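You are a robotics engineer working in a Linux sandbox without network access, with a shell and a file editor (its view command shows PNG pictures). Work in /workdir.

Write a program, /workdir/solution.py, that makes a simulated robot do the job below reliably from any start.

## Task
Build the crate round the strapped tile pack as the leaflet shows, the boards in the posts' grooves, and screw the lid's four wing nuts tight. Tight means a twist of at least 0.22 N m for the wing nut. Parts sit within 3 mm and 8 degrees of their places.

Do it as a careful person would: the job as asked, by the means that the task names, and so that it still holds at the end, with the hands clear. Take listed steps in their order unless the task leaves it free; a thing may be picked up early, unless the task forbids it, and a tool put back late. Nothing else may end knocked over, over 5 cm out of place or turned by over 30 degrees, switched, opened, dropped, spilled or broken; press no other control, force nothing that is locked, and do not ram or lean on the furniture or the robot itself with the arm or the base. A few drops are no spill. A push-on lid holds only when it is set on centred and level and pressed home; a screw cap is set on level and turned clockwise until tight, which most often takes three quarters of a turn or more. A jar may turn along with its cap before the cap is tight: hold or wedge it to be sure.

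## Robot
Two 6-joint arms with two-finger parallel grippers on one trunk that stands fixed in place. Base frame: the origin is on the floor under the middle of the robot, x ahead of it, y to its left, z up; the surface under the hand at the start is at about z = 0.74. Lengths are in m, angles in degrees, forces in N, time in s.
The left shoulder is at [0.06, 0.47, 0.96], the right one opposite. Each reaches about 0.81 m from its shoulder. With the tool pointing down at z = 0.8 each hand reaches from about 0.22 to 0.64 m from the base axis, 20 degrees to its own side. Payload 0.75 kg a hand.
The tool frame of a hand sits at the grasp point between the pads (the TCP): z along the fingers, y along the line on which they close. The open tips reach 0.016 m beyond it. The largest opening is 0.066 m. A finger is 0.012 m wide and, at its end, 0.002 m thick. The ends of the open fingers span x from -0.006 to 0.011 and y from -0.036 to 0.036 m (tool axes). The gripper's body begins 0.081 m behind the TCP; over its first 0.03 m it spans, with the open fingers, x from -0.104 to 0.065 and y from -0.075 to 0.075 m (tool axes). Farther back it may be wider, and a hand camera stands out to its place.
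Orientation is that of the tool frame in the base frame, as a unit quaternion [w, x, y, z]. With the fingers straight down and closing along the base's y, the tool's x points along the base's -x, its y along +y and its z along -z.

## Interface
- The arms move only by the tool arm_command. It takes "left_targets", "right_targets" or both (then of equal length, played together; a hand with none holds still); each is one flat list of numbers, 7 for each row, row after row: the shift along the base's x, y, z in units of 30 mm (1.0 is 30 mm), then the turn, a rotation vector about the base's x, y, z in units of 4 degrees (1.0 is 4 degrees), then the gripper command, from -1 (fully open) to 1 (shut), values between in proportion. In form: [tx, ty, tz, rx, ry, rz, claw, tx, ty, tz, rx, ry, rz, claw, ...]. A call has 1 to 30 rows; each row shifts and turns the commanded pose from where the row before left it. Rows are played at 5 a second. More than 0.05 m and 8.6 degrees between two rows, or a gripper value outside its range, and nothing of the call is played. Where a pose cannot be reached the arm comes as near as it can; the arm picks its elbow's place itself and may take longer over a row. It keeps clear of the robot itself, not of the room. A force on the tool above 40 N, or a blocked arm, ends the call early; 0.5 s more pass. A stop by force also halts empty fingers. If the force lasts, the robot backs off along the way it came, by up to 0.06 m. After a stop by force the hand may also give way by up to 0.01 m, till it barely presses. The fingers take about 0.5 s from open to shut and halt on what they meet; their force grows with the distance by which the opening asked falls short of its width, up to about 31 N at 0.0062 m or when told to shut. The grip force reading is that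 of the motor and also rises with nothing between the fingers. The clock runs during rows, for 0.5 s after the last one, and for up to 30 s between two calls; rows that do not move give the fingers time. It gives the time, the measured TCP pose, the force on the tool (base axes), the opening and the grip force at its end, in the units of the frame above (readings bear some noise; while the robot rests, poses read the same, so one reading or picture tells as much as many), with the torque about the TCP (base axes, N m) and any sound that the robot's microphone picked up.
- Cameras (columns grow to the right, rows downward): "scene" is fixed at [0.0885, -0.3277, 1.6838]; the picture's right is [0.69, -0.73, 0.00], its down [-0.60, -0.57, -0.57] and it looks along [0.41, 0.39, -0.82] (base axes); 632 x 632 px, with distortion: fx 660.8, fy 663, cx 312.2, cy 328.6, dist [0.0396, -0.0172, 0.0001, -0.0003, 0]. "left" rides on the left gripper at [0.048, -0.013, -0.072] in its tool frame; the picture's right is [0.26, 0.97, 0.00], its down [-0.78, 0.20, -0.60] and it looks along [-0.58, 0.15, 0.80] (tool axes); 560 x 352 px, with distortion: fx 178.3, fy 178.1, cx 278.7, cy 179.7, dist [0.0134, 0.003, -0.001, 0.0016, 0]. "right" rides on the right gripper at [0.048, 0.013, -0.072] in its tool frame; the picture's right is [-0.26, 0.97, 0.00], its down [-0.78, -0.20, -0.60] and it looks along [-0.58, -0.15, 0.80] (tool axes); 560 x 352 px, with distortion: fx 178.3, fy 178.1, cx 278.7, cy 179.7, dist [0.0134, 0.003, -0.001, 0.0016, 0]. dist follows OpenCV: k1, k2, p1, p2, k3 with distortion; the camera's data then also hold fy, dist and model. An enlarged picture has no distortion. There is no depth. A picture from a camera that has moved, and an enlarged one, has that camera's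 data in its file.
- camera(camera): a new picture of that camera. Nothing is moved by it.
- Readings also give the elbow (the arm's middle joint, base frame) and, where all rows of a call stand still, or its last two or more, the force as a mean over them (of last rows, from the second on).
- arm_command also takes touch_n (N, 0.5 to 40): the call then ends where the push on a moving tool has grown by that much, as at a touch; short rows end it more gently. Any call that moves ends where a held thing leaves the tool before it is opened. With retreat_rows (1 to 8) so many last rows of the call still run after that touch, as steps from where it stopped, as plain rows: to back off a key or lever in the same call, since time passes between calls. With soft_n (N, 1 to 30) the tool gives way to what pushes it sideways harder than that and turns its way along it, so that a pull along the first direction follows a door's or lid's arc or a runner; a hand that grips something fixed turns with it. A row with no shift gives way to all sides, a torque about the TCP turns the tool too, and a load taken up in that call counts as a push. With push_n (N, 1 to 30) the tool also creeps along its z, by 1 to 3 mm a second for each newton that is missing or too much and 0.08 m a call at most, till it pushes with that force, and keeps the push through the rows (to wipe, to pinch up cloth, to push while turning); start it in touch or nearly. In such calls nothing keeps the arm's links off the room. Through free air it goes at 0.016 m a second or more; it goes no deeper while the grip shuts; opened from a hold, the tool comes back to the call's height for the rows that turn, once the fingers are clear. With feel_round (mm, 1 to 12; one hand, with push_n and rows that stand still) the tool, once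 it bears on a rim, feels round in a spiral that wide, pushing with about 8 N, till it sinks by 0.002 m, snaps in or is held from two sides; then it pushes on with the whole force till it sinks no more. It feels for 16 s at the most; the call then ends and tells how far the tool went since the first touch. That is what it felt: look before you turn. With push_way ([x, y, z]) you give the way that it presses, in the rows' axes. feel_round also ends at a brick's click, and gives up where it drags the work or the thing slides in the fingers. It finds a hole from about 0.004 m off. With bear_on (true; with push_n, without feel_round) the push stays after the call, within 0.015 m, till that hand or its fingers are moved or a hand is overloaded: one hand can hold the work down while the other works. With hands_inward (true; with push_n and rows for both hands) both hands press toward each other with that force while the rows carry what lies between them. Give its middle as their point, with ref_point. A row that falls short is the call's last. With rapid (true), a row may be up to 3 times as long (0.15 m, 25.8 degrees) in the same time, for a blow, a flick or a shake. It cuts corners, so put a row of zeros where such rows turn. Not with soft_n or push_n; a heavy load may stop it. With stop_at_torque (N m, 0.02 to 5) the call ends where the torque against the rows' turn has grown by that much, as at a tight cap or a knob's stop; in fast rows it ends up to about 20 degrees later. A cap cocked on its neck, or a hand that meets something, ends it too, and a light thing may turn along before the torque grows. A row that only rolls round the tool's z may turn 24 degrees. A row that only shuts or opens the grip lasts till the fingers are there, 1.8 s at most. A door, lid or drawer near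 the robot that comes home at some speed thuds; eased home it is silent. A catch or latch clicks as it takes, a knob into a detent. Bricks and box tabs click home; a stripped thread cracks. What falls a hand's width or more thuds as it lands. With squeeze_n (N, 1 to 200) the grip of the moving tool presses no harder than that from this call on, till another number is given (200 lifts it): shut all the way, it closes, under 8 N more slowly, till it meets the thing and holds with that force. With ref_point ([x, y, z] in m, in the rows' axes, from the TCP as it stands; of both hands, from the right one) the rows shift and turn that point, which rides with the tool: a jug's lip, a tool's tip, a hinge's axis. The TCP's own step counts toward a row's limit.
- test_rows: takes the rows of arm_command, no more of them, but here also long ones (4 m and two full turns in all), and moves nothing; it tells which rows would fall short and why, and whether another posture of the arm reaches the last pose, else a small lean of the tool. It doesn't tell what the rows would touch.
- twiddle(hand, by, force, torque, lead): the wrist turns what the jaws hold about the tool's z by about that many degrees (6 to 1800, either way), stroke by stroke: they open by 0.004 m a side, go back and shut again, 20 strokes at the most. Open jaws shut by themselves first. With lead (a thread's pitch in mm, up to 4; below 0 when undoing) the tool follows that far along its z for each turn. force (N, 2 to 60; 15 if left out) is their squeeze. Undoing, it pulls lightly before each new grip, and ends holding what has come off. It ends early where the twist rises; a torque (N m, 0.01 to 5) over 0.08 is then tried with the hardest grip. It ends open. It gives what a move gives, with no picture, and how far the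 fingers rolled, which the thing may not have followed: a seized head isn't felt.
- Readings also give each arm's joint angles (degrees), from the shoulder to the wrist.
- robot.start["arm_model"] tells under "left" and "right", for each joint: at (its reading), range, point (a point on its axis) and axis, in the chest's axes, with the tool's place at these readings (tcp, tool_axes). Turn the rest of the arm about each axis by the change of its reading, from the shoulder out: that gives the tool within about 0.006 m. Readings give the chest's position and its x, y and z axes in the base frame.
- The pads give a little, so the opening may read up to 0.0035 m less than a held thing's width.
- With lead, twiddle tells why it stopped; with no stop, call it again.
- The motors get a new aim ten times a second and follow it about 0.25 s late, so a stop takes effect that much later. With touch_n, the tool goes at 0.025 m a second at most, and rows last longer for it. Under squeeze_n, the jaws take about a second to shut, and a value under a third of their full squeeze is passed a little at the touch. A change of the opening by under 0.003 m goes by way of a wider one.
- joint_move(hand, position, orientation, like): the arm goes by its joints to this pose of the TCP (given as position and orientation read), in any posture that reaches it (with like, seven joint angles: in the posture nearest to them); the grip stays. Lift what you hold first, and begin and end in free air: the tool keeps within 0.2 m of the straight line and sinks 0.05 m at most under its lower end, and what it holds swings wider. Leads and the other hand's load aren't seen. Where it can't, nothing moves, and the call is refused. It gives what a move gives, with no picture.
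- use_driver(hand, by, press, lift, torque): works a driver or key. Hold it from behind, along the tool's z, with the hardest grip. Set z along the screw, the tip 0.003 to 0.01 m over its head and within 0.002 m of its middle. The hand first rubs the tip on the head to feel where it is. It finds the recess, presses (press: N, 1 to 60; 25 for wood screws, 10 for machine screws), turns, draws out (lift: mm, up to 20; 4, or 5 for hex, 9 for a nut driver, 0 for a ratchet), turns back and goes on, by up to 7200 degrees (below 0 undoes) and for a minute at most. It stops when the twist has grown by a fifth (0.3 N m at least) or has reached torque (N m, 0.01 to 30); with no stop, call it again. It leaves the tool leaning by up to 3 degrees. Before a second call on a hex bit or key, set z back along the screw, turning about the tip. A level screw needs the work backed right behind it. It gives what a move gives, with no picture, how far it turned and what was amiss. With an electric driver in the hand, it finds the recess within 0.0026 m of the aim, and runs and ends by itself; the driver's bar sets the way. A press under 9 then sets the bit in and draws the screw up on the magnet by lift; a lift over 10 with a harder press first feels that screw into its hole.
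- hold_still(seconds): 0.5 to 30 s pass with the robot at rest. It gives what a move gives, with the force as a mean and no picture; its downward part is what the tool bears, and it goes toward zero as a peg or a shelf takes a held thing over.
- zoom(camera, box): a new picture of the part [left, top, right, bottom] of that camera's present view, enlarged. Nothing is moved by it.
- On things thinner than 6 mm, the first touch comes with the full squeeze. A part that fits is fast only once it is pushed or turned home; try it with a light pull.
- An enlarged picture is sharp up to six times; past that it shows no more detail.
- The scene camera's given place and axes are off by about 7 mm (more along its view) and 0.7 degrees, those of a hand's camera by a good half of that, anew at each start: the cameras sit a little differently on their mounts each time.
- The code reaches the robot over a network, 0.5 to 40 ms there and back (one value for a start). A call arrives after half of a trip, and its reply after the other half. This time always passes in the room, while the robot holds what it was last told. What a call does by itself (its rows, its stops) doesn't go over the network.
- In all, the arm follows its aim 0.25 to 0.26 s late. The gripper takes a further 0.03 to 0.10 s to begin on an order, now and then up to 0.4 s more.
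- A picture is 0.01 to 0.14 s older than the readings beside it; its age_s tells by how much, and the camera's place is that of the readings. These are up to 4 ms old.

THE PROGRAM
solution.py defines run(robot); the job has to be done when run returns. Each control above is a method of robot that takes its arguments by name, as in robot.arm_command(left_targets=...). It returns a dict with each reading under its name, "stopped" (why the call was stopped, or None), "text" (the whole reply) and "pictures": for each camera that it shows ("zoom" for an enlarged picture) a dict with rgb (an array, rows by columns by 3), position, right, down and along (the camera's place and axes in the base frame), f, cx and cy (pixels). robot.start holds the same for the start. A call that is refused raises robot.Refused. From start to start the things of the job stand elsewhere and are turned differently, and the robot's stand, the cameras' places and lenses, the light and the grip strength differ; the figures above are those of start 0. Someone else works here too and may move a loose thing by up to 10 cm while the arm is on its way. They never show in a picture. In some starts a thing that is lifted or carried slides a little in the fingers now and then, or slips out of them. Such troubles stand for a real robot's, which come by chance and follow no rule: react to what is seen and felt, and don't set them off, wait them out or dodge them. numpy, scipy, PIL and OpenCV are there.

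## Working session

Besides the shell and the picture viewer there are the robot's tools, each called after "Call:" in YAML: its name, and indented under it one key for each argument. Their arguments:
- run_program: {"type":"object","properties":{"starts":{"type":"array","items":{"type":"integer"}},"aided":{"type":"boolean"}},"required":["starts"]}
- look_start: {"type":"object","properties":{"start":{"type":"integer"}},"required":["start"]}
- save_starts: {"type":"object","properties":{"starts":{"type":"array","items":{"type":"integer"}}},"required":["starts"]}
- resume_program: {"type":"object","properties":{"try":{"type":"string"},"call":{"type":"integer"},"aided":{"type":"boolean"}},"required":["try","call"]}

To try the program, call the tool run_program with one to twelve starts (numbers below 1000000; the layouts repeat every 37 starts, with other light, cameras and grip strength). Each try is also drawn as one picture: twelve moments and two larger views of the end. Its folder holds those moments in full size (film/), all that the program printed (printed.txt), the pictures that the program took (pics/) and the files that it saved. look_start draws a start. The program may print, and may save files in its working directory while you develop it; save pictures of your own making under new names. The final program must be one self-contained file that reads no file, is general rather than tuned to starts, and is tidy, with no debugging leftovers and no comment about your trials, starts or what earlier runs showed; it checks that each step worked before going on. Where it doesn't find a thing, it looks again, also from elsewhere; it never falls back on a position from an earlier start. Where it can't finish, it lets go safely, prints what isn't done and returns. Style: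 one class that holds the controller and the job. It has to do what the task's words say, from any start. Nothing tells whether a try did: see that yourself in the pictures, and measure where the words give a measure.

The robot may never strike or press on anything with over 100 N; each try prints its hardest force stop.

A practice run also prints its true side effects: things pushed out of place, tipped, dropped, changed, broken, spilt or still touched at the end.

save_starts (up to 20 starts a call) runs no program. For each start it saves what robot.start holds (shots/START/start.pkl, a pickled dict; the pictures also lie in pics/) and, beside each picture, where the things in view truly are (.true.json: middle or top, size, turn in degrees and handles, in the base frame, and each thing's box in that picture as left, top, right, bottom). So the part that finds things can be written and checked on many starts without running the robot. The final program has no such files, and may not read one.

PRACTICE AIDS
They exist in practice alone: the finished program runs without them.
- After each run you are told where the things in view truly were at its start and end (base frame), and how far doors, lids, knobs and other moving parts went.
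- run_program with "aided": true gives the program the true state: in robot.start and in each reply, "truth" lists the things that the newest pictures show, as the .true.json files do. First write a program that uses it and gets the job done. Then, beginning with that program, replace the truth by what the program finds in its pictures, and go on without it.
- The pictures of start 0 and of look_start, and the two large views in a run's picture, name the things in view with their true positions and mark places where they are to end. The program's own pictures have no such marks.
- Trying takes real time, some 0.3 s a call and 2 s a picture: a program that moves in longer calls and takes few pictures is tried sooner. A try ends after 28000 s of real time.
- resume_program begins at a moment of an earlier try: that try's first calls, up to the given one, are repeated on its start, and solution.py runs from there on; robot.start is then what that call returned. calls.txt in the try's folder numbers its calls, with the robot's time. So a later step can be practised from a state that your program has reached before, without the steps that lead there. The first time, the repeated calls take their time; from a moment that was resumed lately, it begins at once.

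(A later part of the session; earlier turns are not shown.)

```bash
cd /workdir; cat src/d_room.py
```

```text
# ---------------------------------------------------------------- room to move, holds and seats

MAP_CORNER, MAP_SIZE = np.array([0.0, -0.9]), (1100, 1800)
TIGHT, ROOMY, WIDE = (2, 1.5), (4, 2), (16, 18)
HAND_BALLS = np.array([(0, -30, -20), (0, 30, -20), (0, -50, -85), (0, 50, -85), (40, 0, -85), (-85, 0, -118),
                       (-10, 0, -130), (-10, 0, -190)]) * MM
PAD = np.array([2, 0, 8]) * MM
RELEASE = 7 * MM
STROKE = np.array([-75, 145]) * DEG
TWIST = 0.35
CAMERA_DOUBT = spread_of(2, 2, 0.4, 0.4)


def height_map(things, margins):
    """The height of what stands on each square millimetre of the table, grown sideways and upward by the margins."""
    heights, pieces = np.full(MAP_SIZE, TABLE, np.float32), []
    for thing in things:
        pieces += [(apply(thing.T, box_corners(box[:3], box[3:])), margins[0]) for box in thing.shape.solids]
        pieces += [(apply(thing.T, [(x, y, z1)] * 2), margins[0] + r / MM) for x, y, _, z1, r in thing.shape.rods]
    for corners, margin in sorted(pieces, key=lambda piece: piece[0][:, 2].max()):
        hull = cv2.convexHull(np.round((corners[:, :2] - MAP_CORNER) / MM).astype(np.int32)[:, ::-1].copy())
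        cv2.fillConvexPoly(heights, hull, float(corners[:, 2].max()))
        cv2.polylines(heights, [hull], True, float(corners[:, 2].max()), int(2 * margin))
    return heights + margins[1] * MM


def room_map(things, front):
    """How far each square millimetre of the table is from the things and from the line x = front."""
    free = height_map(things, (1, 0)) < TABLE + MM
    free[:int((front - MAP_CORNER[0]) / MM)] = False
    return cv2.distanceTransform(free.astype(np.uint8), cv2.DIST_L2, 5) * MM


def looked_up(chart, points):
    cells = np.clip(np.round((points[..., :2] - MAP_CORNER) / MM).astype(int), 0, np.array(MAP_SIZE) - 1)
    return chart[cells[..., 0], cells[..., 1]]


def rise_to_clear(heights, points):
    """How far the points have to rise to be above the map; less than zero where they are."""
    return float((looked_up(heights, points) - points[:, 2]).max())


def spread_on_table(places, points):
    """Where points lie that ride on things at the given places (x, y, yaw)."""
    x, y, yaw = np.moveaxis(places, -1, 0)[..., None]
    c, s = np.cos(yaw), np.sin(yaw)
    return np.stack([x + c * points[:, 0] - s * points[:, 1], y + s * points[:, 0] + c * points[:, 1]], axis=-1)


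def footprint(shape, spacing=0.016):
    """Points all over the patch of table that a shape covers."""
    return np.array(list(itertools.product(*(np.linspace(low, high, int((high - low) / spacing) + 2)
                                             for low, high in zip(shape.low[:2], shape.high[:2])))))


def cheapest_paths(tolls, start):
    """Costs from the start to all cells of a grid with a toll for each cell, and the cell before each on the way."""
    cells, links = np.arange(tolls.size).reshape(tolls.shape), []
    for step in list(itertools.product((-1, 0, 1), repeat=tolls.ndim))[:3 ** tolls.ndim // 2]:
        a, b = (cells[tuple(slice(max(way * d, 0), n + min(way * d, 0)) for d, n in zip(step, tolls.shape))].ravel() for way in (1, -1))
        costs = (tolls.flat[a] + tolls.flat[b]) / 2 * np.linalg.norm(step)
        links.append(np.array([costs, a, b])[:, costs < np.inf])
    costs, a, b = np.hstack(links)
    graph = coo_matrix((costs, (a.astype(int), b.astype(int))), (tolls.size,) * 2)
    return csgraph.dijkstra(graph, directed=False, indices=start, return_predecessors=True)


def without(things, *left_out):
    return [thing for thing in things if not any(thing is other for other in left_out)]


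def arm_points(stand, q, gap, load=None):
    """Points on the gripper, on the underside of the forearm, and on a load that is given in the tool's axes."""
    T, elbow, wrist, axes = arm_chain(stand, q)
    forearm = np.linspace(wrist, elbow, 12)[:, None] + np.outer([-0.03, 0, 0.03], axes[1]) - 0.04 * UP
    points = gripper_shape(round(gap / MM)).points
    return np.vstack([apply(T, points if load is None else np.vstack([points, load])), forearm.reshape(-1, 3)])


def arm_balls(stand, q):
    """Middles of balls, 4 cm in radius, that cover an arm from the elbow on."""
    T, elbow, wrist, _ = arm_chain(stand, q)
    return np.vstack([apply(T, HAND_BALLS), np.linspace(wrist, elbow, 6)])


def room_between(balls, others):
    return np.linalg.norm(balls[:, None] - others, axis=2).min() - 0.08


def make_holds(places, headings, width, opening, steepest=60):
    """Ways to hold a part: the tool's pose in the part's axes, leaning about the line on which the fingers close."""
    return [Record(G=pointing(np.array(place) * MM, heading * DEG, tilt * DEG) @ pose(-PAD), width=width * MM,
                   opening=opening * MM, tilt=tilt, cost=abs(tilt) / 30 + (tilt / 45) ** 2 + abs(place[0]) / 25 + 0.3 * (tilt < 0))
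            for place in places for heading in headings for tilt in range(-steepest, steepest + 1, 10)]


HOLDS = {
    "pack": make_holds([(0, 0, 82)], (0, 180), 23.5, 42),
    "post": make_holds([(0, 0, 87)], (0, 90, 180, 270), 30, 46),
    "long board": make_holds([(x, 0, 41) for x in (-40, -20, 0, 20, 40)], (0, 180), 8, 24),
    "short board": make_holds([(x, 0, 41) for x in (-24, -12, 0, 12, 24)], (0, 180), 8, 24),
    "lid": make_holds([(0, 0, 22)], (0, 180), 21.6, 40),
    "nut": make_holds([(0, -1, 13)], [90], 38, 52) + make_holds([(0, 1, 13)], [270], 38, 52),
}
CORNERS = [(-75, -55), (75, -55), (75, 55), (-75, 55)]
ROD_HOLDS = [Record(G=pointing(np.array([*corner, 130]) * MM, heading * DEG, tilt * DEG) @ pose(-PAD), width=7.4 * MM,
                    opening=28 * MM, cost=tilt / 60, corner=(corner[0] * MM, corner[1] * MM))
             for corner in CORNERS for heading in range(0, 360, 20) for tilt in range(0, 61, 15)]


FEET = {name: np.array(points) * MM for name, points in {
    "pack": [(-49, 0, 0), (49, 0, 0)], "post": [(0, 0, 0)], "long board": [(-64, 0, 0), (64, 0, 0)],
    "short board": [(-44, 0, 0), (44, 0, 0)], "lid": [(-75, -55, 0), (75, -55, 0), (75, 55, 0), (-75, 55, 0)], "nut": [(0, 0, 0)]}.items()}


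def easiest_first(ways):
    return sorted((way for way in ways if way.cost < np.inf), key=lambda way: way.cost)


def gripping(arm, hold):
    return abs(arm.gap - hold.width + MM) < 3.5 * MM


def centred(grip, hold):
    """A part's pose in the tool's axes, once the closing fingers have squared it up between them."""
    normal = grip[:3, :3] @ hold.G[:3, 1]
    squared = pose(PAD) @ pose(R=rotation(np.cross(normal, [0, 1, 0]))) @ pose(-PAD) @ grip
    return pose([0, -apply(squared, hold.G[:3, 3])[1], 0]) @ squared


def make_seat(kind, place, yaws, mouth, hover=18, fall=0, bite=2.5):
    """A part's place in the crate: its poses, the height at which it begins to be guided, and how far it may slide alone."""
    return Record(kind=kind, poses=[pose(np.array(place) * MM, turn_z(yaw * DEG)) for yaw in yaws],
                  mouth=mouth * MM, hover=hover * MM, fall=fall * MM, bite=bite * MM)


STEPS = [
    ("the tile pack", [make_seat("pack", (0, 0, 28), (0, 180), 44)]),
    ("the posts", [make_seat("post", (*corner, 28), [90 * k], 151) for k, corner in enumerate(CORNERS)]),
    *((name, [make_seat("short board", (x, 0, z), (90, 270), 132, 30, 55) for x in (-75, 75)]
       + [make_seat("long board", (0, y, z), (0, 180), 132, 30, 55) for y in (-55, 55)])
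      for name, z in (("the lower boards", 28), ("the upper boards", 80))),
    ("the lid", [make_seat("lid", (0, 0, 132), (0, 180), 151)]),
    ("the wing nuts", [make_seat("nut", (*corner, 140), range(0, 360, 15), 151, bite=1.6) for corner in CORNERS]),
]
```

```bash
cd /workdir; cat src/e_control.py src/f_look.py
```

```text
# ---------------------------------------------------------------- the controller and the job

class CrateBuilder:
    """Controls the two arms and builds the crate. Poses are true ones in the base frame, unless named as read.

    A step that goes wrong raises RuntimeError; the job then looks again and takes the step anew.
    """

    def __init__(self, robot):
        self.robot = robot
        self.arms = []
        for hand in HANDS:
            read = reading_pose(robot.start, hand)
            mount = inverse(read) @ picture_pose(robot.start["pictures"][hand])
            self.arms.append(Record(hand=hand, side=np.sign(SHOULDER[hand][1]), stand=pose(SHOULDER[hand]),
                                    offsets=np.zeros(6), stated_mount=mount, mount=mount, aim=read, aim_known=False,
                                    trim=np.zeros(6), claw=-1.0, held=None, grip=None, hold=None))
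        self.arms[0].other, self.arms[1].other = self.arms[::-1]
        self.lenses = robot.start["pictures"]
        self.sightings = []
        self.base = Record(kind="base", shape=BASE, T=None)
        self.front = None
        self.lost_at = None
        self.seated = []
        self.loose = []
        self.fixtures = [Record(shape=PLATE, T=pose())]
        self.note(robot.start)

    # ------------------------------------------------------------ readings and plain motion

    def note(self, reply):
        """Takes in the readings of a reply."""
        for arm in self.arms:
            arm.read = reading_joints(reply, arm.hand)
            arm.gap = reply[arm.hand + "_finger_gap"]
            arm.twist = -self.tool(arm)[:3, 2] @ reply[arm.hand + "_ft_torque"]
        return reply

    @staticmethod
    def joints(arm):
        return arm.read + arm.offsets

    def tool(self, arm):
        return tool_at(arm.stand, self.joints(arm))

    def send(self, moves, turn_limit=8.4 * DEG, **options):
        """Plays lists of aims, in read poses, for one or both arms, and returns why the robot stopped, if it did."""
        arms = [arm for arm, _ in moves]
        last, steps = [arm.aim for arm in arms], []
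        for k in range(max(len(aims) for _, aims in moves)):
            goals = [aims[min(k, len(aims) - 1)] for _, aims in moves]
            distance, angle = np.max([apart(a, b) for a, b in zip(last, goals)], axis=0)
            parts = int(max(distance / 0.049, angle / turn_limit)) + 1
            steps += [[between(a, b, (i + 1) / parts) for a, b in zip(last, goals)] for i in range(parts)]
            last = goals
        for first in range(0, len(steps), 30):
            targets = {arm.hand + "_targets": [] for arm in arms}
            for step in steps[first:first + 30]:
                for arm, T in zip(arms, step):
                    turn = rotation_vector(T[:3, :3] @ arm.aim[:3, :3].T)
                    targets[arm.hand + "_targets"] += np.r_[(T - arm.aim)[:3, 3] / 0.03, turn / (4 * DEG), arm.claw].tolist()
                    arm.aim = T
            stopped = self.note(self.robot.arm_command(**targets, **options))["stopped"]
            if stopped:
                self.trace("stopped", stopped)
                for arm in arms:
                    arm.aim, arm.aim_known = self.aim_for(arm, self.joints(arm), 0), False
                return stopped
        return None

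    @staticmethod
    def aim_for(arm, q, ways):
        """The aim that brings the joints to q when each comes there the given way."""
        sag, play = sag_and_play(q)
        return tool_at(pose(SHOULDER[arm.hand]), q - arm.offsets + arm.trim + sag + ways * play)

    def renew_aim(self, arm):
        """Sets the robot's aim outright, in free air, so that it is known again."""
        aim = self.aim_for(arm, self.joints(arm), 0)
        turn = rotation_vector(aim[:3, :3])
        half = np.linalg.norm(turn) / 2
        self.note(self.robot.joint_move(hand=arm.hand, position=aim[:3, 3].tolist(),
                                        orientation=np.r_[np.cos(half), unit(turn) * np.sin(half)].tolist(),
                                        like=np.insert(arm.read * JOINT_SIGNS[arm.hand] / DEG, 2, 0).tolist()))
        arm.aim, arm.aim_known = aim, True

    def follow(self, *paths, learn=0.5, **options):
        """Moves arms along paths of joint angles, with the aim led ahead against friction."""
        moves = []
        for arm, path in paths:
            path = np.vstack([self.joints(arm), path])
            steps = np.diff(path, axis=0)
            ways = np.sign(steps) * (np.abs(steps).sum(0) > 0.05 * DEG)
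            for k in range(1, len(ways)):
                ways[k] = np.where(ways[k] == 0, ways[k - 1], ways[k])
            moves.append((arm, [self.aim_for(arm, q, way) for q, way in zip(path, np.vstack([ways[:1], ways]))]))
        stopped = self.send(moves, **options)
        for arm, path in paths:
            if not stopped and arm.aim_known:
                arm.trim += learn * np.clip(path[-1] - self.joints(arm), -2 * DEG, 2 * DEG)
        return stopped

    def straight_path(self, arm, goal, step=0.025, start=None):
        start = self.tool(arm) if start is None else start
        distance, angle = apart(start, goal)
        count = int(np.ceil(max(distance / step, angle / (6.5 * DEG), 1e-3)))
        return [joints_for(arm.stand, between(start, goal, (k + 1) / count)) for k in range(count)]

    @staticmethod
    def joint_path(arm, start, goal, step):
        poses = [tool_at(arm.stand, q) for q in np.linspace(start, goal, 9)]
        distance, angle = np.max([apart(a, b) for a, b in zip(poses, poses[1:])], axis=0) * 8
        return list(np.linspace(start, goal, int(np.ceil(max(distance, angle * 0.32) / step)) + 1)[1:])

    def slide(self, arm, goal, step=0.004, learn=0.0):
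        """Moves the tool straight to a near goal; returns how far above it the tool has stayed."""
        self.follow((arm, self.straight_path(arm, goal, step)), learn=learn)
        return (self.tool(arm) - goal)[2, 3]

    def come_over(self, arm, goal, points=((0, 0, 0),), tolerance=0.6 * MM, tries=10):
        """Comes down on the goal in free air, again and again, until the tool's points are on their plumb lines.

        Each time every joint first backs off through its play, so that it answers to a small correction.
        """
        distance, angle = apart(self.tool(arm), goal)
        if distance > 0.015 or angle > 2 * DEG:
            self.slide(arm, raised(goal, 0.009), 0.012, 0.8)
        for attempt in range(tries):
            stop = raised(goal, 0.003 * (attempt == 0 and distance > 0.008))
            q = joints_for(arm.stand, stop)
            way = q - joints_for(arm.stand, raised(stop, 0.005))
            ways = np.where(np.abs(way) > 0.02 * DEG, np.sign(way), 1)
            way = ways * np.maximum(np.abs(way), 0.12 * DEG)
            cycle = ((1, -1), (1.6, -1.1), (1.6, -1.1), (1.6, 0.8), (0.8, 1), (0, 1))
            if self.send([(arm, [self.aim_for(arm, q - back * way, lead * ways) for back, lead in cycle])]):
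                raise RuntimeError("the %s arm met something" % arm.hand)
            arm.trim += np.clip(q - self.joints(arm), -2 * DEG, 2 * DEG) * max(0.35, 1 / (1 + attempt))
            errors, allowed = apply(goal, points) - apply(self.tool(arm), points), tolerance * (1 + attempt / tries)
            self.trace("over", errors, pose_change(inverse(goal) @ self.tool(arm))[3:])
            if np.hypot(*errors.T[:2]).max() < allowed and np.abs(errors[:, 2]).max() < 1.5 * MM + allowed:
                return

    def set_gap(self, arm, gap):
        arm.claw = claw_for(gap)
        self.send([(arm, [arm.aim])])

    def roll(self, arm, angle, step=8 * DEG, **options):
        """Turns the tool about its own axis; returns why the robot stopped, if it did."""
        angles = np.linspace(0, angle, int(abs(angle) / step) + 2)[1:]
        return self.send([(arm, [arm.aim @ pose(R=turn_z(a)) for a in angles])], 23 * DEG, **options)

    # ------------------------------------------------------------ moving among the things on the table

    def things(self, *left_out):
        """All that is known to stand on the table, but for the given things and those in a hand."""
        built = [Record(shape=part.shape, T=self.base.T @ part.seat) for part in self.seated]
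        base = [] if self.base.T is None else [self.base]
        return without(base + built + self.fixtures + self.loose, *left_out, *(arm.held for arm in self.arms))

    @staticmethod
    def reach(arm, T):
        q = joints_for(arm.stand, T)
        return q if within_reach(q) else None

    @staticmethod
    def load_points(arm):
        return None if arm.held is None else apply(arm.grip, arm.held.shape.points)

    def lifted(self, arm, q, height):
        """Joint angles that have the tool that much higher: straight up while that is in reach, then by the shoulder."""
        T = tool_at(arm.stand, q)
        for straight in np.linspace(height, 0, 7):
            higher = self.reach(arm, raised(T, straight)) if straight else q.copy()
            if higher is not None:
                higher[1] -= (height - straight) / max(np.hypot(*(T - arm.stand)[:2, 3]), 0.2)
                return higher

    def rise(self, arm):
        """Goes straight up until the hand and its load are well above all that stands near."""
        points = arm_points(arm.stand, self.joints(arm), arm.gap, self.load_points(arm))
        height = rise_to_clear(height_map(self.things(), WIDE), points)
        if height > 0:
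            self.follow((arm, [self.lifted(arm, self.joints(arm), h) for h in np.linspace(0, height + 0.004, int(height / 0.012) + 3)[1:]]),
                        learn=0)

    def route(self, arm, end, heights):
        """Joint angles by way of which the arm gets past the other arm and over the things, and down to the end; or None."""
        start, load = self.joints(arm), self.load_points(arm)
        others = arm_balls(arm.other.stand, self.joints(arm.other))
        ends = [(q, arm_points(arm.stand, q, arm.gap, load)) for q in (start, end)]
        near = apart(tool_at(arm.stand, start), tool_at(arm.stand, end))[0] < 0.06
        for level in [0] * int(near) + list(np.arange(0.86, 1.1, 0.03)):
            rises = [max(0, level - points[:, 2].min(), rise_to_clear(heights, points)) for _, points in ends]
            high = [self.lifted(arm, q, rise) for (q, _), rise in zip(ends, rises)]
            across = self.joint_path(arm, *high, 0.014)
            if (all(rise_to_clear(heights, arm_points(arm.stand, q, arm.gap, load)) < 4 * MM for q in across)
                    and all(room_between(arm_balls(arm.stand, q), others) > 0.01 for q in [*across, end])):
                return [start, *high, *(self.lifted(arm, end, h) for h in np.arange(rises[1] - 0.04, 0.01, -0.04)), end]
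        return None

    def travel(self, arm, goal, other_yields=True):
        """Takes the tool to a goal in free air."""
        self.rise(arm)
        if not arm.aim_known:
            self.renew_aim(arm)
        end, heights = joints_for(arm.stand, goal), height_map(self.things(), WIDE)
        corners = self.route(arm, end, heights)
        if corners is None and other_yields:
            self.park(arm.other)
            corners = self.route(arm, end, heights)
        if corners is None:
            raise RuntimeError("no free way for the %s arm" % arm.hand)
        step = 0.04 if arm.held is None else 0.028
        legs = [self.joint_path(arm, a, b, step) for a, b in zip(corners, corners[1:])]
        path = [q for leg in legs if leg for q in leg + leg[-1:]]
        if path and self.follow((arm, path)):
            raise RuntimeError("the %s arm was stopped on its way" % arm.hand)

    @staticmethod
    def parking_pose(arm):
        return pointing([0.3, 0.5 * arm.side, 1.08], 7 * DEG * arm.side, 0)

    def parked(self, arm):
        return apart(self.tool(arm), self.parking_pose(arm))[0] < 0.05

    def park(self, arm):
        if not self.parked(arm):
            self.travel(arm, self.parking_pose(arm))

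    # ------------------------------------------------------------ cameras and calibration

    def camera(self, arm):
        return self.tool(arm) @ arm.mount

    def screens(self):
        """The grippers, which hide parts of every picture."""
        return [Record(shape=gripper_shape(round(arm.gap / MM)), T=self.tool(arm)) for arm in self.arms]

    def snap(self, arm, points, margin=0.01, most=4.0, doubt=None):
        """A picture that covers the points, enlarged up to so many times, from an arm's camera or else the scene camera."""
        name = arm.hand if arm else "scene"
        lens = self.lenses[name]
        camera = self.camera(arm) if arm else picture_pose(lens)
        size, local = np.array(lens["rgb"].shape[1::-1]), apply(inverse(camera), points)
        depth = np.maximum(local[:, 2:], 0.02)
        low = np.clip(((local[:, :2] - margin) / depth).min(0) * lens["f"] + [lens["cx"], lens["cy"]], 0, size)
        high = np.clip(((local[:, :2] + margin) / depth).max(0) * lens["f"] + [lens["cx"], lens["cy"]], 0, size)
        half = size * np.clip(((high - low) / size).max(), 1 / most, 1) / 2
        middle = np.clip((low + high) / 2, half, size - half)
        box = [int(v) for v in np.round(np.r_[middle - half, middle + half])]
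        return make_view(self.robot.zoom(camera=name, box=box)["pictures"]["zoom"], camera, self.screens(), doubt)

    @staticmethod
    def viewpoint(arm, eye, target, roll=0.0, off_axis=12 * DEG):
        """Tool pose that has the camera at the eye and the target in the part of its picture above the fingers."""
        way = unit(np.asarray(target, float) - eye)
        outward = np.asarray(eye)[:2] - arm.stand[:2, 3]
        level = turn_z(np.arctan2(outward[1], outward[0]) + np.pi / 2)[:, 0]
        side = unit(level - way * (level @ way))
        R = np.array([np.cross(side, way), side, way]).T @ turn_z(roll) @ turn_y(off_axis)
        return pose(eye - R @ arm.mount[:3, 3], R)

    def look_down(self, arm, place, radius, height=0.38, swing=0.0):
        """A picture of a round patch of the table, from as nearly above it as the arm reaches, or from one side."""
        target = np.r_[place[:2], TABLE + 0.03]
        outward = unit((target - arm.stand[:3, 3]) * [1, 1, 0])
        for back in np.arange(0, 0.6, 0.02):
            eye = target + UP * height - back * outward + swing * np.cross(UP, outward)
            goal = self.viewpoint(arm, eye, target, off_axis=9 * DEG)
            q = self.reach(arm, goal)
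            if q is not None and q[2] > 42 * DEG and abs(goal[1, 3]) < 0.56:
                self.travel(arm, goal)
                return self.snap(arm, target + radius * np.array([turn_z(k * np.pi / 4)[0] for k in range(8)]), 0)
        return None

    def scan_for_base(self):
        """Finds the base roughly, with the scene camera or else with those of the hands."""
        area, kind = np.array([[0.2, -0.35], [0.8, 0.35]]), KINDS["base"]
        views = (self.look_down(arm, (x, y), 0.24, 0.42) for x in (0.48, 0.36, 0.6) for y in (0.04, -0.08, 0.16) for arm in self.arms)
        for view in filter(None, itertools.chain([self.snap(None, box_corners((0.17, -0.3, TABLE), (0.75, 0.3, 0.8)))], views)):
            for fit in find_parts(view, kind, 1, area, slack=5):
                if fit.score > kind.least:
                    self.base.T = levelled(fit.T)
                    return
        raise RuntimeError("the crate's base is not to be seen")

    def sight_base(self, arm, margin):
        """Finds the base in a picture of the hand's camera and keeps the sighting for the calibration."""
        view = self.snap(arm, apply(self.base.T, BASE.corners), margin, 6)
        radius = int(view.focal * 1.5 * margin / np.linalg.norm((view.camera - self.base.T)[:3, 3])) + 5
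        fits = [fit_shape([view], BASE, T, spread_of(20, 20, 6, 6), (9, 5, 2.5, 1.2, 0.6))
                for T in slid_poses(view, BASE, self.base.T, radius)]
        best = max(fits, key=lambda fit: fit.score, default=None)
        self.trace("sight", view, best)
        if best is None or best.score < 0.48 or best.count < 300:
            return False
        doubt = np.linalg.inv(best.information) * 4 + np.diag(spread_of(0.2, 0.2, 0.04, 0.04)) ** 2
        self.sightings.append(Record(arm=arm, read=arm.read, M=inverse(view.camera) @ best.T,
                                     weight=np.linalg.cholesky(np.linalg.inv(doubt)).T))
        return True

    def calibrate(self):
        """Fits each arm's joint offsets, camera mount and stand, and the base's place, to the sightings of the base.

        Returns how far each sighting is from agreeing, in its own standard deviations.
        """
        middle = pose(BASE.centre)
        own_spread = np.r_[np.full(6, 2.5 * DEG), spread_of(3, 6, 0.35, 0.35), spread_of(3, 2, 0.35, 0.01)]
        spread = np.r_[own_spread, own_spread, 0.05, 0.05, 0.2]

        def settings(x, arm):
            own = x[:18] if arm is self.arms[0] else x[18:36]
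            return own[:6], arm.stated_mount @ small_pose(own[6:12]), pose(SHOULDER[arm.hand]) @ small_pose(own[12:])

        def base_at(x):
            return self.base.T @ pose([*x[36:38], 0], turn_z(x[38]))

        def misfit(x):
            errors, T = [], base_at(x) @ middle
            for sighting in self.sightings:
                offsets, mount, stand = settings(x, sighting.arm)
                seen = tool_at(stand, sighting.read + offsets) @ mount @ sighting.M @ middle
                errors.append(sighting.weight @ pose_change(inverse(seen) @ T))
            return np.array(errors)

        x = np.zeros(len(spread))
        for round_ in range(6):
            errors = misfit(x)
            trust = 1 / np.sqrt(1 + (errors ** 2).sum(1, keepdims=True) / 30) if round_ > 1 else 1
            J = np.array([((misfit(x + step) - errors) * trust).ravel() for step in np.eye(len(x)) * 1e-6]).T / 1e-6
            x -= np.linalg.solve(J.T @ J + np.diag(spread ** -2), J.T @ (errors * trust).ravel() + x / spread ** 2)
        errors = np.linalg.norm(misfit(x), axis=1)
        for arm in self.arms:
            arm.offsets, arm.mount, arm.stand = settings(x, arm)
        self.base.T = base_at(x)
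        return errors

    def learn_arms(self):
        """Looks at the base from many postures of each arm, to learn where its camera and fingers truly are."""
        postures = [(0, 0.36, 1.17, 0), (-22, 0.3, 1.22, 35), (-20, 0.45, 1.1, 75), (0, 0.24, 1.08, 30), (22, 0.32, 1.2, -20),
                    (18, 0.44, 1.09, -70), (0, 0.41, 1.21, -45), (0, 0.46, 1.08, 5), (-28, 0.38, 1.08, -15), (26, 0.38, 1.07, 40)]
        self.sightings = []
        for arm in self.arms:
            found = 0
            for swing, radius, height, roll in postures:
                way = self.base.T[:2, 3] - arm.stand[:2, 3]
                eye = np.r_[arm.stand[:2, 3] + radius * turn_z(arm.side * swing * DEG)[:2, :2] @ unit(way), height]
                goal = self.viewpoint(arm, eye, self.base.T[:3, 3] + 0.05 * UP, arm.side * roll * DEG, 18 * DEG)
                if self.reach(arm, goal) is not None:
                    self.travel(arm, goal)
                    if self.sight_base(arm, 0.05 if found < 2 else 0.02):
                        found += 1
                        errors = self.calibrate()
            self.park(arm)
            self.trace("calibrated", arm, found, errors)
            if found < 5 or np.sort(errors)[-2] > 8:
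                raise RuntimeError("the %s arm's sightings of the base do not agree" % arm.hand)

    # ------------------------------------------------------------ finding the parts

    def missing(self, name):
        return KINDS[name].number - sum(part.kind == name for part in self.loose + self.seated)

    def all_found(self):
        return not any(map(self.missing, HOLDS))

    def take_stock(self, arm, place, radius=0.15, height=0.38, swing=0.0):
        """Looks at a patch of the table, and adds the missing parts that an enlarged picture bears out."""
        view = None if self.all_found() else self.look_down(arm, place, radius, height, swing)
        for name in filter(self.missing, HOLDS if view else ()):
            kind = KINDS[name]
            guesses = find_parts(view, kind, self.missing(name) + 1, WORK_AREA, self.things())
            for guess in itertools.takewhile(lambda _: self.missing(name), guesses):
                close, others = self.snap(arm, apply(guess.T, kind.shape.corners), 0.01, 6), self.things() + without(guesses, guess)
                fit = closest_fit(close, kind, guess.T, others, (2, 1, 0.5))
                self.trace("stock", name, guess, close, fit, others)
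                if fit.score > kind.least and fit.weakest > 0.2 and fit.count > 0.25 * len(kind.shape.points):
                    self.loose.append(Record(kind=name, shape=fit.shape, T=levelled(fit.T, kind.foot), score=fit.score))
                    if kind.foot:
                        self.fixtures.append(Record(shape=RACK, T=levelled(fit.T)))

    def survey(self):
        """Looks the table over, again from other sides while parts are missing."""
        if len(self.fixtures) == 1:
            view = self.snap(None, box_corners((0.55, -0.35, TABLE), (1.0, 0.45, 1.0)))
            leaflets = find_parts(view, KINDS["leaflet"], 1, np.array([[0.45, -0.4], [1.0, 0.45]]), slack=3)
            self.fixtures += [Record(shape=fit.shape, T=levelled(fit.T)) for fit in leaflets]
        places = ((0.54, 0.26), (0.35, 0.24), (0.3, 0.04), (0.5, 0.04), (0.7, 0.2), (0.7, 0.44), (0.5, 0.48), (0.3, 0.44), (0.42, 0.64))
        for (height, swing, shift), arm in itertools.product(((0.38, 0, 0), (0.33, 0.08, 0.07), (0.33, -0.08, -0.07)), self.arms):
            for x, y in places:
                self.take_stock(arm, (x, (y + shift) * arm.side), 0.15, height, swing)
            self.park(arm)
        if not self.all_found():
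            raise RuntimeError("not all parts are to be seen: " + ", ".join(filter(self.missing, HOLDS)))

    def find_front(self):
        """Finds the table's front edge: the first long straight edge between the parts and the robot."""
        view = self.look_down(self.arms[0], (0.3, 0.0), 0.17)
        self.front = min(apply(thing.T, thing.shape.corners)[:, 0].min() for thing in [self.base, *self.loose])
        strip = from_above(view, view.lab, TABLE, np.array([0.15, -0.1]), 2 * MM, (int((self.front - 0.15) / (2 * MM)), 100))
        edges = np.flatnonzero(np.median(np.linalg.norm(gradients(strip)[0], axis=2), axis=0) > 1.5)
        if len(edges):
            self.front = 0.15 + 2 * MM * edges[-1]
        self.trace("front", self.front)

    def search(self):
        """Looks for a lost part round the place where it was last seen, then all over the table."""
        if self.lost_at is not None:
            for swing in (0, 0.08, -0.08):
                self.take_stock(self.arms[int(self.lost_at[1] < 0)], self.lost_at, 0.18, 0.38, swing)
        if not self.all_found():
            self.survey()

    def trace(self, *what):
        pass
```

```bash
cd /workdir; cat src/g_handle.py
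```

```text
    # ------------------------------------------------------------ choosing how to hold a part

    def effort(self, arm, hold, T, above, gap, heights, fall=0.0):
        """How awkward it is to have a part in that hold at T and so far above, and how far short of T the hand has to stop."""
        q = self.reach(arm, T @ hold.G)
        top = None if q is None else self.reach(arm, raised(T @ hold.G, above))
        if top is None or np.abs(top - q).max() > 50 * DEG:
            return np.inf, 0.0
        short = max(0.0, rise_to_clear(heights, arm_points(arm.stand, q, gap)))
        stretch = max(0.0, 55 * DEG - min(q[2], top[2])) / (15 * DEG)
        return np.inf if short > fall else hold.cost + short / 0.02 + stretch + (q[3] / (70 * DEG)) ** 2, short

    def take_effort(self, arm, hold, T, heights):
        return self.effort(arm, hold, T, 0.045, hold.opening, heights)[0]

    def ways_to_take(self, part, heights):
        """The arms and holds in which a part can be taken up, the easiest first."""
        return easiest_first(Record(arm=arm, hold=hold, cost=self.take_effort(arm, hold, part.T, heights))
                             for arm, hold in itertools.product(self.arms, HOLDS[part.kind]))

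    def ways_to_seat(self, seats):
        """The arms and holds in which a part can be brought into one of the seats, the easiest first."""
        heights, ways = height_map(self.things(), TIGHT), []
        for seat, arm in itertools.product(seats, self.arms):
            for S, hold in itertools.product(seat.poses, HOLDS[seat.kind]):
                T = self.base.T @ S
                if seat.kind != "nut" or (hold.tilt == 0 and joints_for(arm.stand, T @ hold.G)[5] < -115 * DEG):
                    cost, short = self.effort(arm, hold, T, seat.mouth - S[2, 3] + seat.hover, hold.width + RELEASE, heights, seat.fall)
                    ways.append(Record(arm=arm, hold=hold, seat=seat, S=S, cost=cost, short=short))
        return easiest_first(ways)

    def direct_plan(self, parts, puts):
        """A part and a way to seat it that go well together, or None. Parts that stand near the crate are taken first."""
        heights, plans = height_map(self.things(), ROOMY), []
        for part in parts:
            costs = {(way.arm.hand, id(way.hold)): way.cost for way in self.ways_to_take(part, heights)}
            distance = np.linalg.norm((part.T - self.base.T)[:2, 3])
            plans += [Record(part=part, put=put, cost=put.cost + costs.get((put.arm.hand, id(put.hold)), np.inf) + 10 * min(distance, 0.25))
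                      for put in puts]
        return next(iter(easiest_first(plans)), None)

    def relay_plan(self, part, takes, puts=(), taken=()):
        """One of the ways to take a part, and a free spot of table from which one of the puts can be made; or None."""
        things = [*self.things(part), *taken]
        heights, room = height_map(things, ROOMY), room_map(things, self.front)
        places = np.array(list(itertools.product(np.arange(self.front, 0.64, 0.025), np.arange(-0.45, 0.5, 0.025),
                                                 np.arange(0, KINDS[part.kind].period, 30 * DEG))))
        rooms = looked_up(room, spread_on_table(places, footprint(part.shape))).min(1)
        costs = 0.04 / (rooms + 1e-6) + 2 * np.linalg.norm(places[:, :2] - self.base.T[:2, 3], axis=1)
        best = Record(cost=np.inf)
        for k in np.argsort(costs):
            if rooms[k] > 0.012 and costs[k] + min([put.cost for put in puts], default=0) < best.cost:
                T = on_table(*places[k])
                onward = costs[k] + min((put.cost + self.take_effort(put.arm, put.hold, T, heights) for put in puts[:6]), default=0)
                for take in takes[:6]:
                    if onward + take.cost < best.cost:
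                        cost = onward + take.cost + self.take_effort(take.arm, take.hold, T, heights)
                        best = Record(cost=cost, part=part, take=take, T=T) if cost < best.cost else best
        return best if best.cost < np.inf else None

    # ------------------------------------------------------------ taking up and setting down

    def refit(self, arm, part):
        """Corrects the pose of a thing on the table from the hand's picture; forgets a loose part that is no longer there."""
        kind, others = KINDS[part.kind], self.things(part)
        view = self.snap(arm, apply(part.T, part.shape.corners), 0.015, 3)
        fit = closest_fit(view, kind, part.T, others, (5, 2.5, 1.2, 0.6))
        self.trace("refit", view, part, fit, others)
        if fit.score < 0.8 * kind.least or fit.count < 0.1 * len(part.shape.points) or apart(fit.T, part.T)[1] > 30 * DEG:
            self.lose(part, "the %s is not where it was" % part.kind)
        part.T = levelled(fit.T @ pose(UP * part.shape.high[2]), fit.T[2, 3] - TABLE)

    def lose(self, part, why):
        self.loose = without(self.loose, part)
        self.lost_at = part.T[:2, 3]
        raise RuntimeError(why)

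    def hover(self, arm, part, hold, **options):
        arm.claw = claw_for(hold.opening)
        self.travel(arm, raised(part.T @ hold.G, 0.045), **options)

    def grasp(self, arm, part, hold):
        """Comes down on a part and closes the fingers on it; returns its pose in the tool's axes."""
        depth = part.shape.high[2] - apply(hold.G, PAD)[2] + 0.017
        for _ in range(3):
            self.refit(arm, part)
            miss = apply(inverse(raised(part.T @ hold.G, depth)) @ self.tool(arm), PAD) - PAD
            if np.linalg.norm(miss) < 3 * MM:
                break
            self.come_over(arm, raised(part.T @ hold.G, depth), [PAD], 1.2 * MM)
        self.slide(arm, part.T @ hold.G, 0.006)
        self.trace("grasp", apply(inverse(part.T @ hold.G) @ self.tool(arm), PAD) - PAD)
        grip = inverse(self.tool(arm)) @ part.T
        self.set_gap(arm, 0)
        self.trace("shut", arm.gap)
        if not gripping(arm, hold):
            self.set_gap(arm, hold.opening)
            self.lose(part, "the fingers did not close on the %s" % part.kind)
        return centred(grip, hold)

    def pick(self, arm, part, hold):
        """Takes a loose part up."""
        self.hover(arm, part, hold)
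        arm.grip = self.grasp(arm, part, hold)
        arm.held, arm.hold = part, hold
        self.slide(arm, raised(self.tool(arm), 0.03), 0.006)
        self.rise(arm)
        self.check_grip(arm)

    def load(self, arm):
        """The held part as a thing to be fitted: it may have slid between the pads, but stays square to them."""
        part, T = arm.held, self.tool(arm) @ centred(arm.grip, arm.hold)
        if not gripping(arm, arm.hold):
            arm.held = None
            self.lose(part, "the %s has slipped out of the fingers" % part.kind)
        across = np.abs(arm.hold.G[:3, 1])
        return Record(shape=part.shape, T=T, spread=np.r_[(2 - 1.7 * across) * MM, (0.15 + 2 * across) * DEG])

    def check_grip(self, arm):
        """Makes sure that the hand still has its part, and finds how it sits in the fingers."""
        thing = self.load(arm)
        view = self.snap(arm, apply(thing.T, thing.shape.corners), 0.008, 3)
        fit = fit_things([view], [thing], (4, 2, 1, 0.5))[0]
        self.trace("grip", view, arm, fit)
        if fit.score > 0.3:
            arm.grip = inverse(self.tool(arm)) @ fit.T

    def set_down(self, arm, T):
        """Stands the held part on the table."""
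        part = arm.held
        self.travel(arm, raised(T @ inverse(arm.grip), 0.03))
        self.check_grip(arm)
        self.come_over(arm, raised(T @ inverse(arm.grip), 0.007), apply(arm.grip, FEET[part.kind]), 1.5 * MM)
        self.slide(arm, raised(T @ inverse(arm.grip), -0.002), 0.003)
        part.T = levelled(self.tool(arm) @ arm.grip)
        self.let_go(arm, arm.hold.opening)
        self.slide(arm, raised(self.tool(arm), 0.04), 0.008)
        self.refit(arm, part)

    def let_go(self, arm, gap):
        self.set_gap(arm, gap)
        arm.held = None

    def relay(self, parts, puts=(), taken=()):
        """Stands one of the parts elsewhere on the table."""
        heights = height_map(self.things(), ROOMY)
        options = [(part, self.ways_to_take(part, heights)) for part in parts]
        for part, takes in sorted((option for option in options if option[1]), key=lambda option: option[1][0].cost):
            plan = self.relay_plan(part, takes, puts, taken)
            if plan:
                self.trace("relay", plan)
                self.pick(plan.take.arm, part, plan.take.hold)
                self.set_down(plan.take.arm, plan.T)
                return part
        raise RuntimeError("there is no way to bring the %s into reach" % parts[0].kind)

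    # ------------------------------------------------------------ bringing a part into its seat

    def watch(self, arm, target, goals):
        """Puts an arm's camera where it sees the target from the side, clear of the other arm at its goals."""
        heights = height_map(self.things(), WIDE)
        busy = np.vstack([arm_balls(arm.other.stand, joints_for(arm.other.stand, goal)) for goal in goals])
        for distance, rise, swing in itertools.product((0.27, 0.33, 0.4), (28, 38, 48), (100, 85, 115, 130, 70)):
            way = turn_z(swing * DEG * arm.side)[:, 0] * np.cos(rise * DEG) + UP * np.sin(rise * DEG)
            goal = self.viewpoint(arm, target + distance * way, target, off_axis=20 * DEG)
            q = self.reach(arm, goal)
            if (q is not None and room_between(arm_balls(arm.stand, q), busy) > 0.04
                    and rise_to_clear(heights, arm_points(arm.stand, q, arm.gap)) < -0.01):
                if apart(self.tool(arm), goal)[0] > 0.025:
                    self.travel(arm, goal)
                return
        raise RuntimeError("the %s arm finds no place to watch from" % arm.hand)

    def neighbours(self, kind, S):
        """The seated parts that a seat depends on: the two posts beside a board, and the lid under a nut."""
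        if "board" in kind:
            return [part for part in self.seated if part.kind == "post" and np.hypot(*(part.seat - S)[:2, 3]) < 0.08]
        return [part for part in self.seated if part.kind == "lid" and kind == "nut"]

    def measure(self, arm, part, thing, put):
        """Fits the base and a part, which is about as the thing says, to both hands' pictures.

        Returns the part's fit and the pose of its seat; that of a board is taken from the grooves of the posts.
        """
        S, near = put.S, self.neighbours(part.kind, put.S)
        opening = apply(self.base.T @ raised(S, put.seat.mouth - S[2, 3]), part.shape.corners * [1, 1, 0])
        whole, own = apply(self.base.T, BASE.corners), np.vstack([apply(thing.T, part.shape.corners), opening])
        views = [self.snap(arm, own, 0.012, 3), self.snap(arm, whole, 0.0, 3),
                 self.snap(arm.other, whole, 0.01, 6, CAMERA_DOUBT), self.snap(arm.other, own, 0.012, 6, CAMERA_DOUBT)]
        things = [Record(shape=BASE, T=self.base.T, spread=spread_of(3, 1, 0.3, 2)), thing]
        things += [Record(shape=other.shape, T=self.base.T @ other.seat, spread=spread_of(2, 1, 0.5, 2)) for other in near]
        others = [Record(shape=other.shape, T=self.base.T @ other.seat) for other in without(self.seated, part, *near)]
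        others += self.fixtures + without(self.loose, part)
        base, fit, *sides = fit_things(views, things, (4, 2, 1, 0.6, 0.4), others)
        self.trace("measure", [base, fit, *sides], things, others, views, arm)
        if base.score < 0.35:
            raise RuntimeError("the crate is not where it was")
        self.base.T, goal = base.T, base.T @ S
        if len(sides) == 2:
            along = goal[:3, 0]
            first, second = sorted(sides, key=lambda side: side.T[:3, 3] @ along)
            ends = [apply(inverse(goal) @ side.T, np.r_[0.011 * np.round(side.T[:3, :2].T @ along * way), 0.104])
                    for side, way in ((first, 1), (second, -1))]
            x, y, _ = ends[1] - ends[0]
            goal = goal @ pose(np.mean(ends, axis=0) * [1, 1, 0], turn_z(np.arctan2(y, x)))
        return fit, goal

    def enter(self, put):
        """Brings the held part over its seat and lets it down until it is guided; returns the pose of the seat."""
        arm, part, S = put.arm, put.arm.held, put.S
        entry = put.seat.mouth - S[2, 3]
        goals = [raised(self.base.T @ S @ inverse(arm.grip), height) for height in (entry + put.seat.hover, put.short)]
        rolled = [goals[1] @ pose(R=turn_z(k * np.pi / 4)) for k in range(8) if part.kind == "nut"]
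        self.watch(arm.other, apply(self.base.T, [*S[:2, 3], put.seat.mouth]), goals + rolled)
        self.travel(arm, goals[0], other_yields=False)
        self.check_grip(arm)
        feet, pressed = FEET[part.kind], False
        for _ in range(16):
            fit, goal = self.measure(arm, part, self.load(arm), put)
            arm.grip = inverse(self.tool(arm)) @ fit.T
            errors = apply(inverse(raised(goal, entry)) @ fit.T, feet) - feet
            self.trace("align", errors)
            if errors[:, 2].max() < -put.seat.bite:
                return goal
            if not pressed and errors[:, 2].max() < 7 * MM and np.hypot(*errors.T[:2]).max() < 0.8 * MM:
                self.slide(arm, raised(goal, entry - 0.006) @ inverse(arm.grip), 0.003)
                pressed = True
            else:
                self.come_over(arm, raised(goal, entry + 0.004) @ inverse(arm.grip), apply(arm.grip, feet), 0.45 * MM)
                pressed = False
        raise RuntimeError("the %s does not go in" % part.kind)

    def let_down(self, put, goal):
        """Lowers the held part, which is guided already, into its seat, lets go and checks that it sits there."""
        arm, part, S = put.arm, put.arm.held, put.S
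        end = raised(goal, put.short - 1.5 * MM) @ inverse(arm.grip)
        height = (self.tool(arm) - end)[2, 3]
        for stop in np.linspace(height, 0, int(height / 0.04) + 2)[1:]:
            self.slide(arm, raised(end, stop), 0.006, 0.5 * (stop > 0))
            self.trace("down", (self.tool(arm) - raised(end, stop))[:3, 3])
        self.let_go(arm, arm.hold.width + RELEASE)
        self.slide(arm, raised(self.tool(arm), put.seat.mouth - S[2, 3] if "board" in part.kind else 0.04), 0.008)
        self.count_seated(part, put)
        fit, goal = self.measure(arm, part, Record(shape=part.shape, T=goal, spread=spread_of(1, 2, 1, 1)), put)
        self.trace("seated", fit, goal)

    def count_seated(self, part, put):
        part.seat, part.place = put.S, put.seat
        self.loose = without(self.loose, part)
        self.seated.append(part)
```

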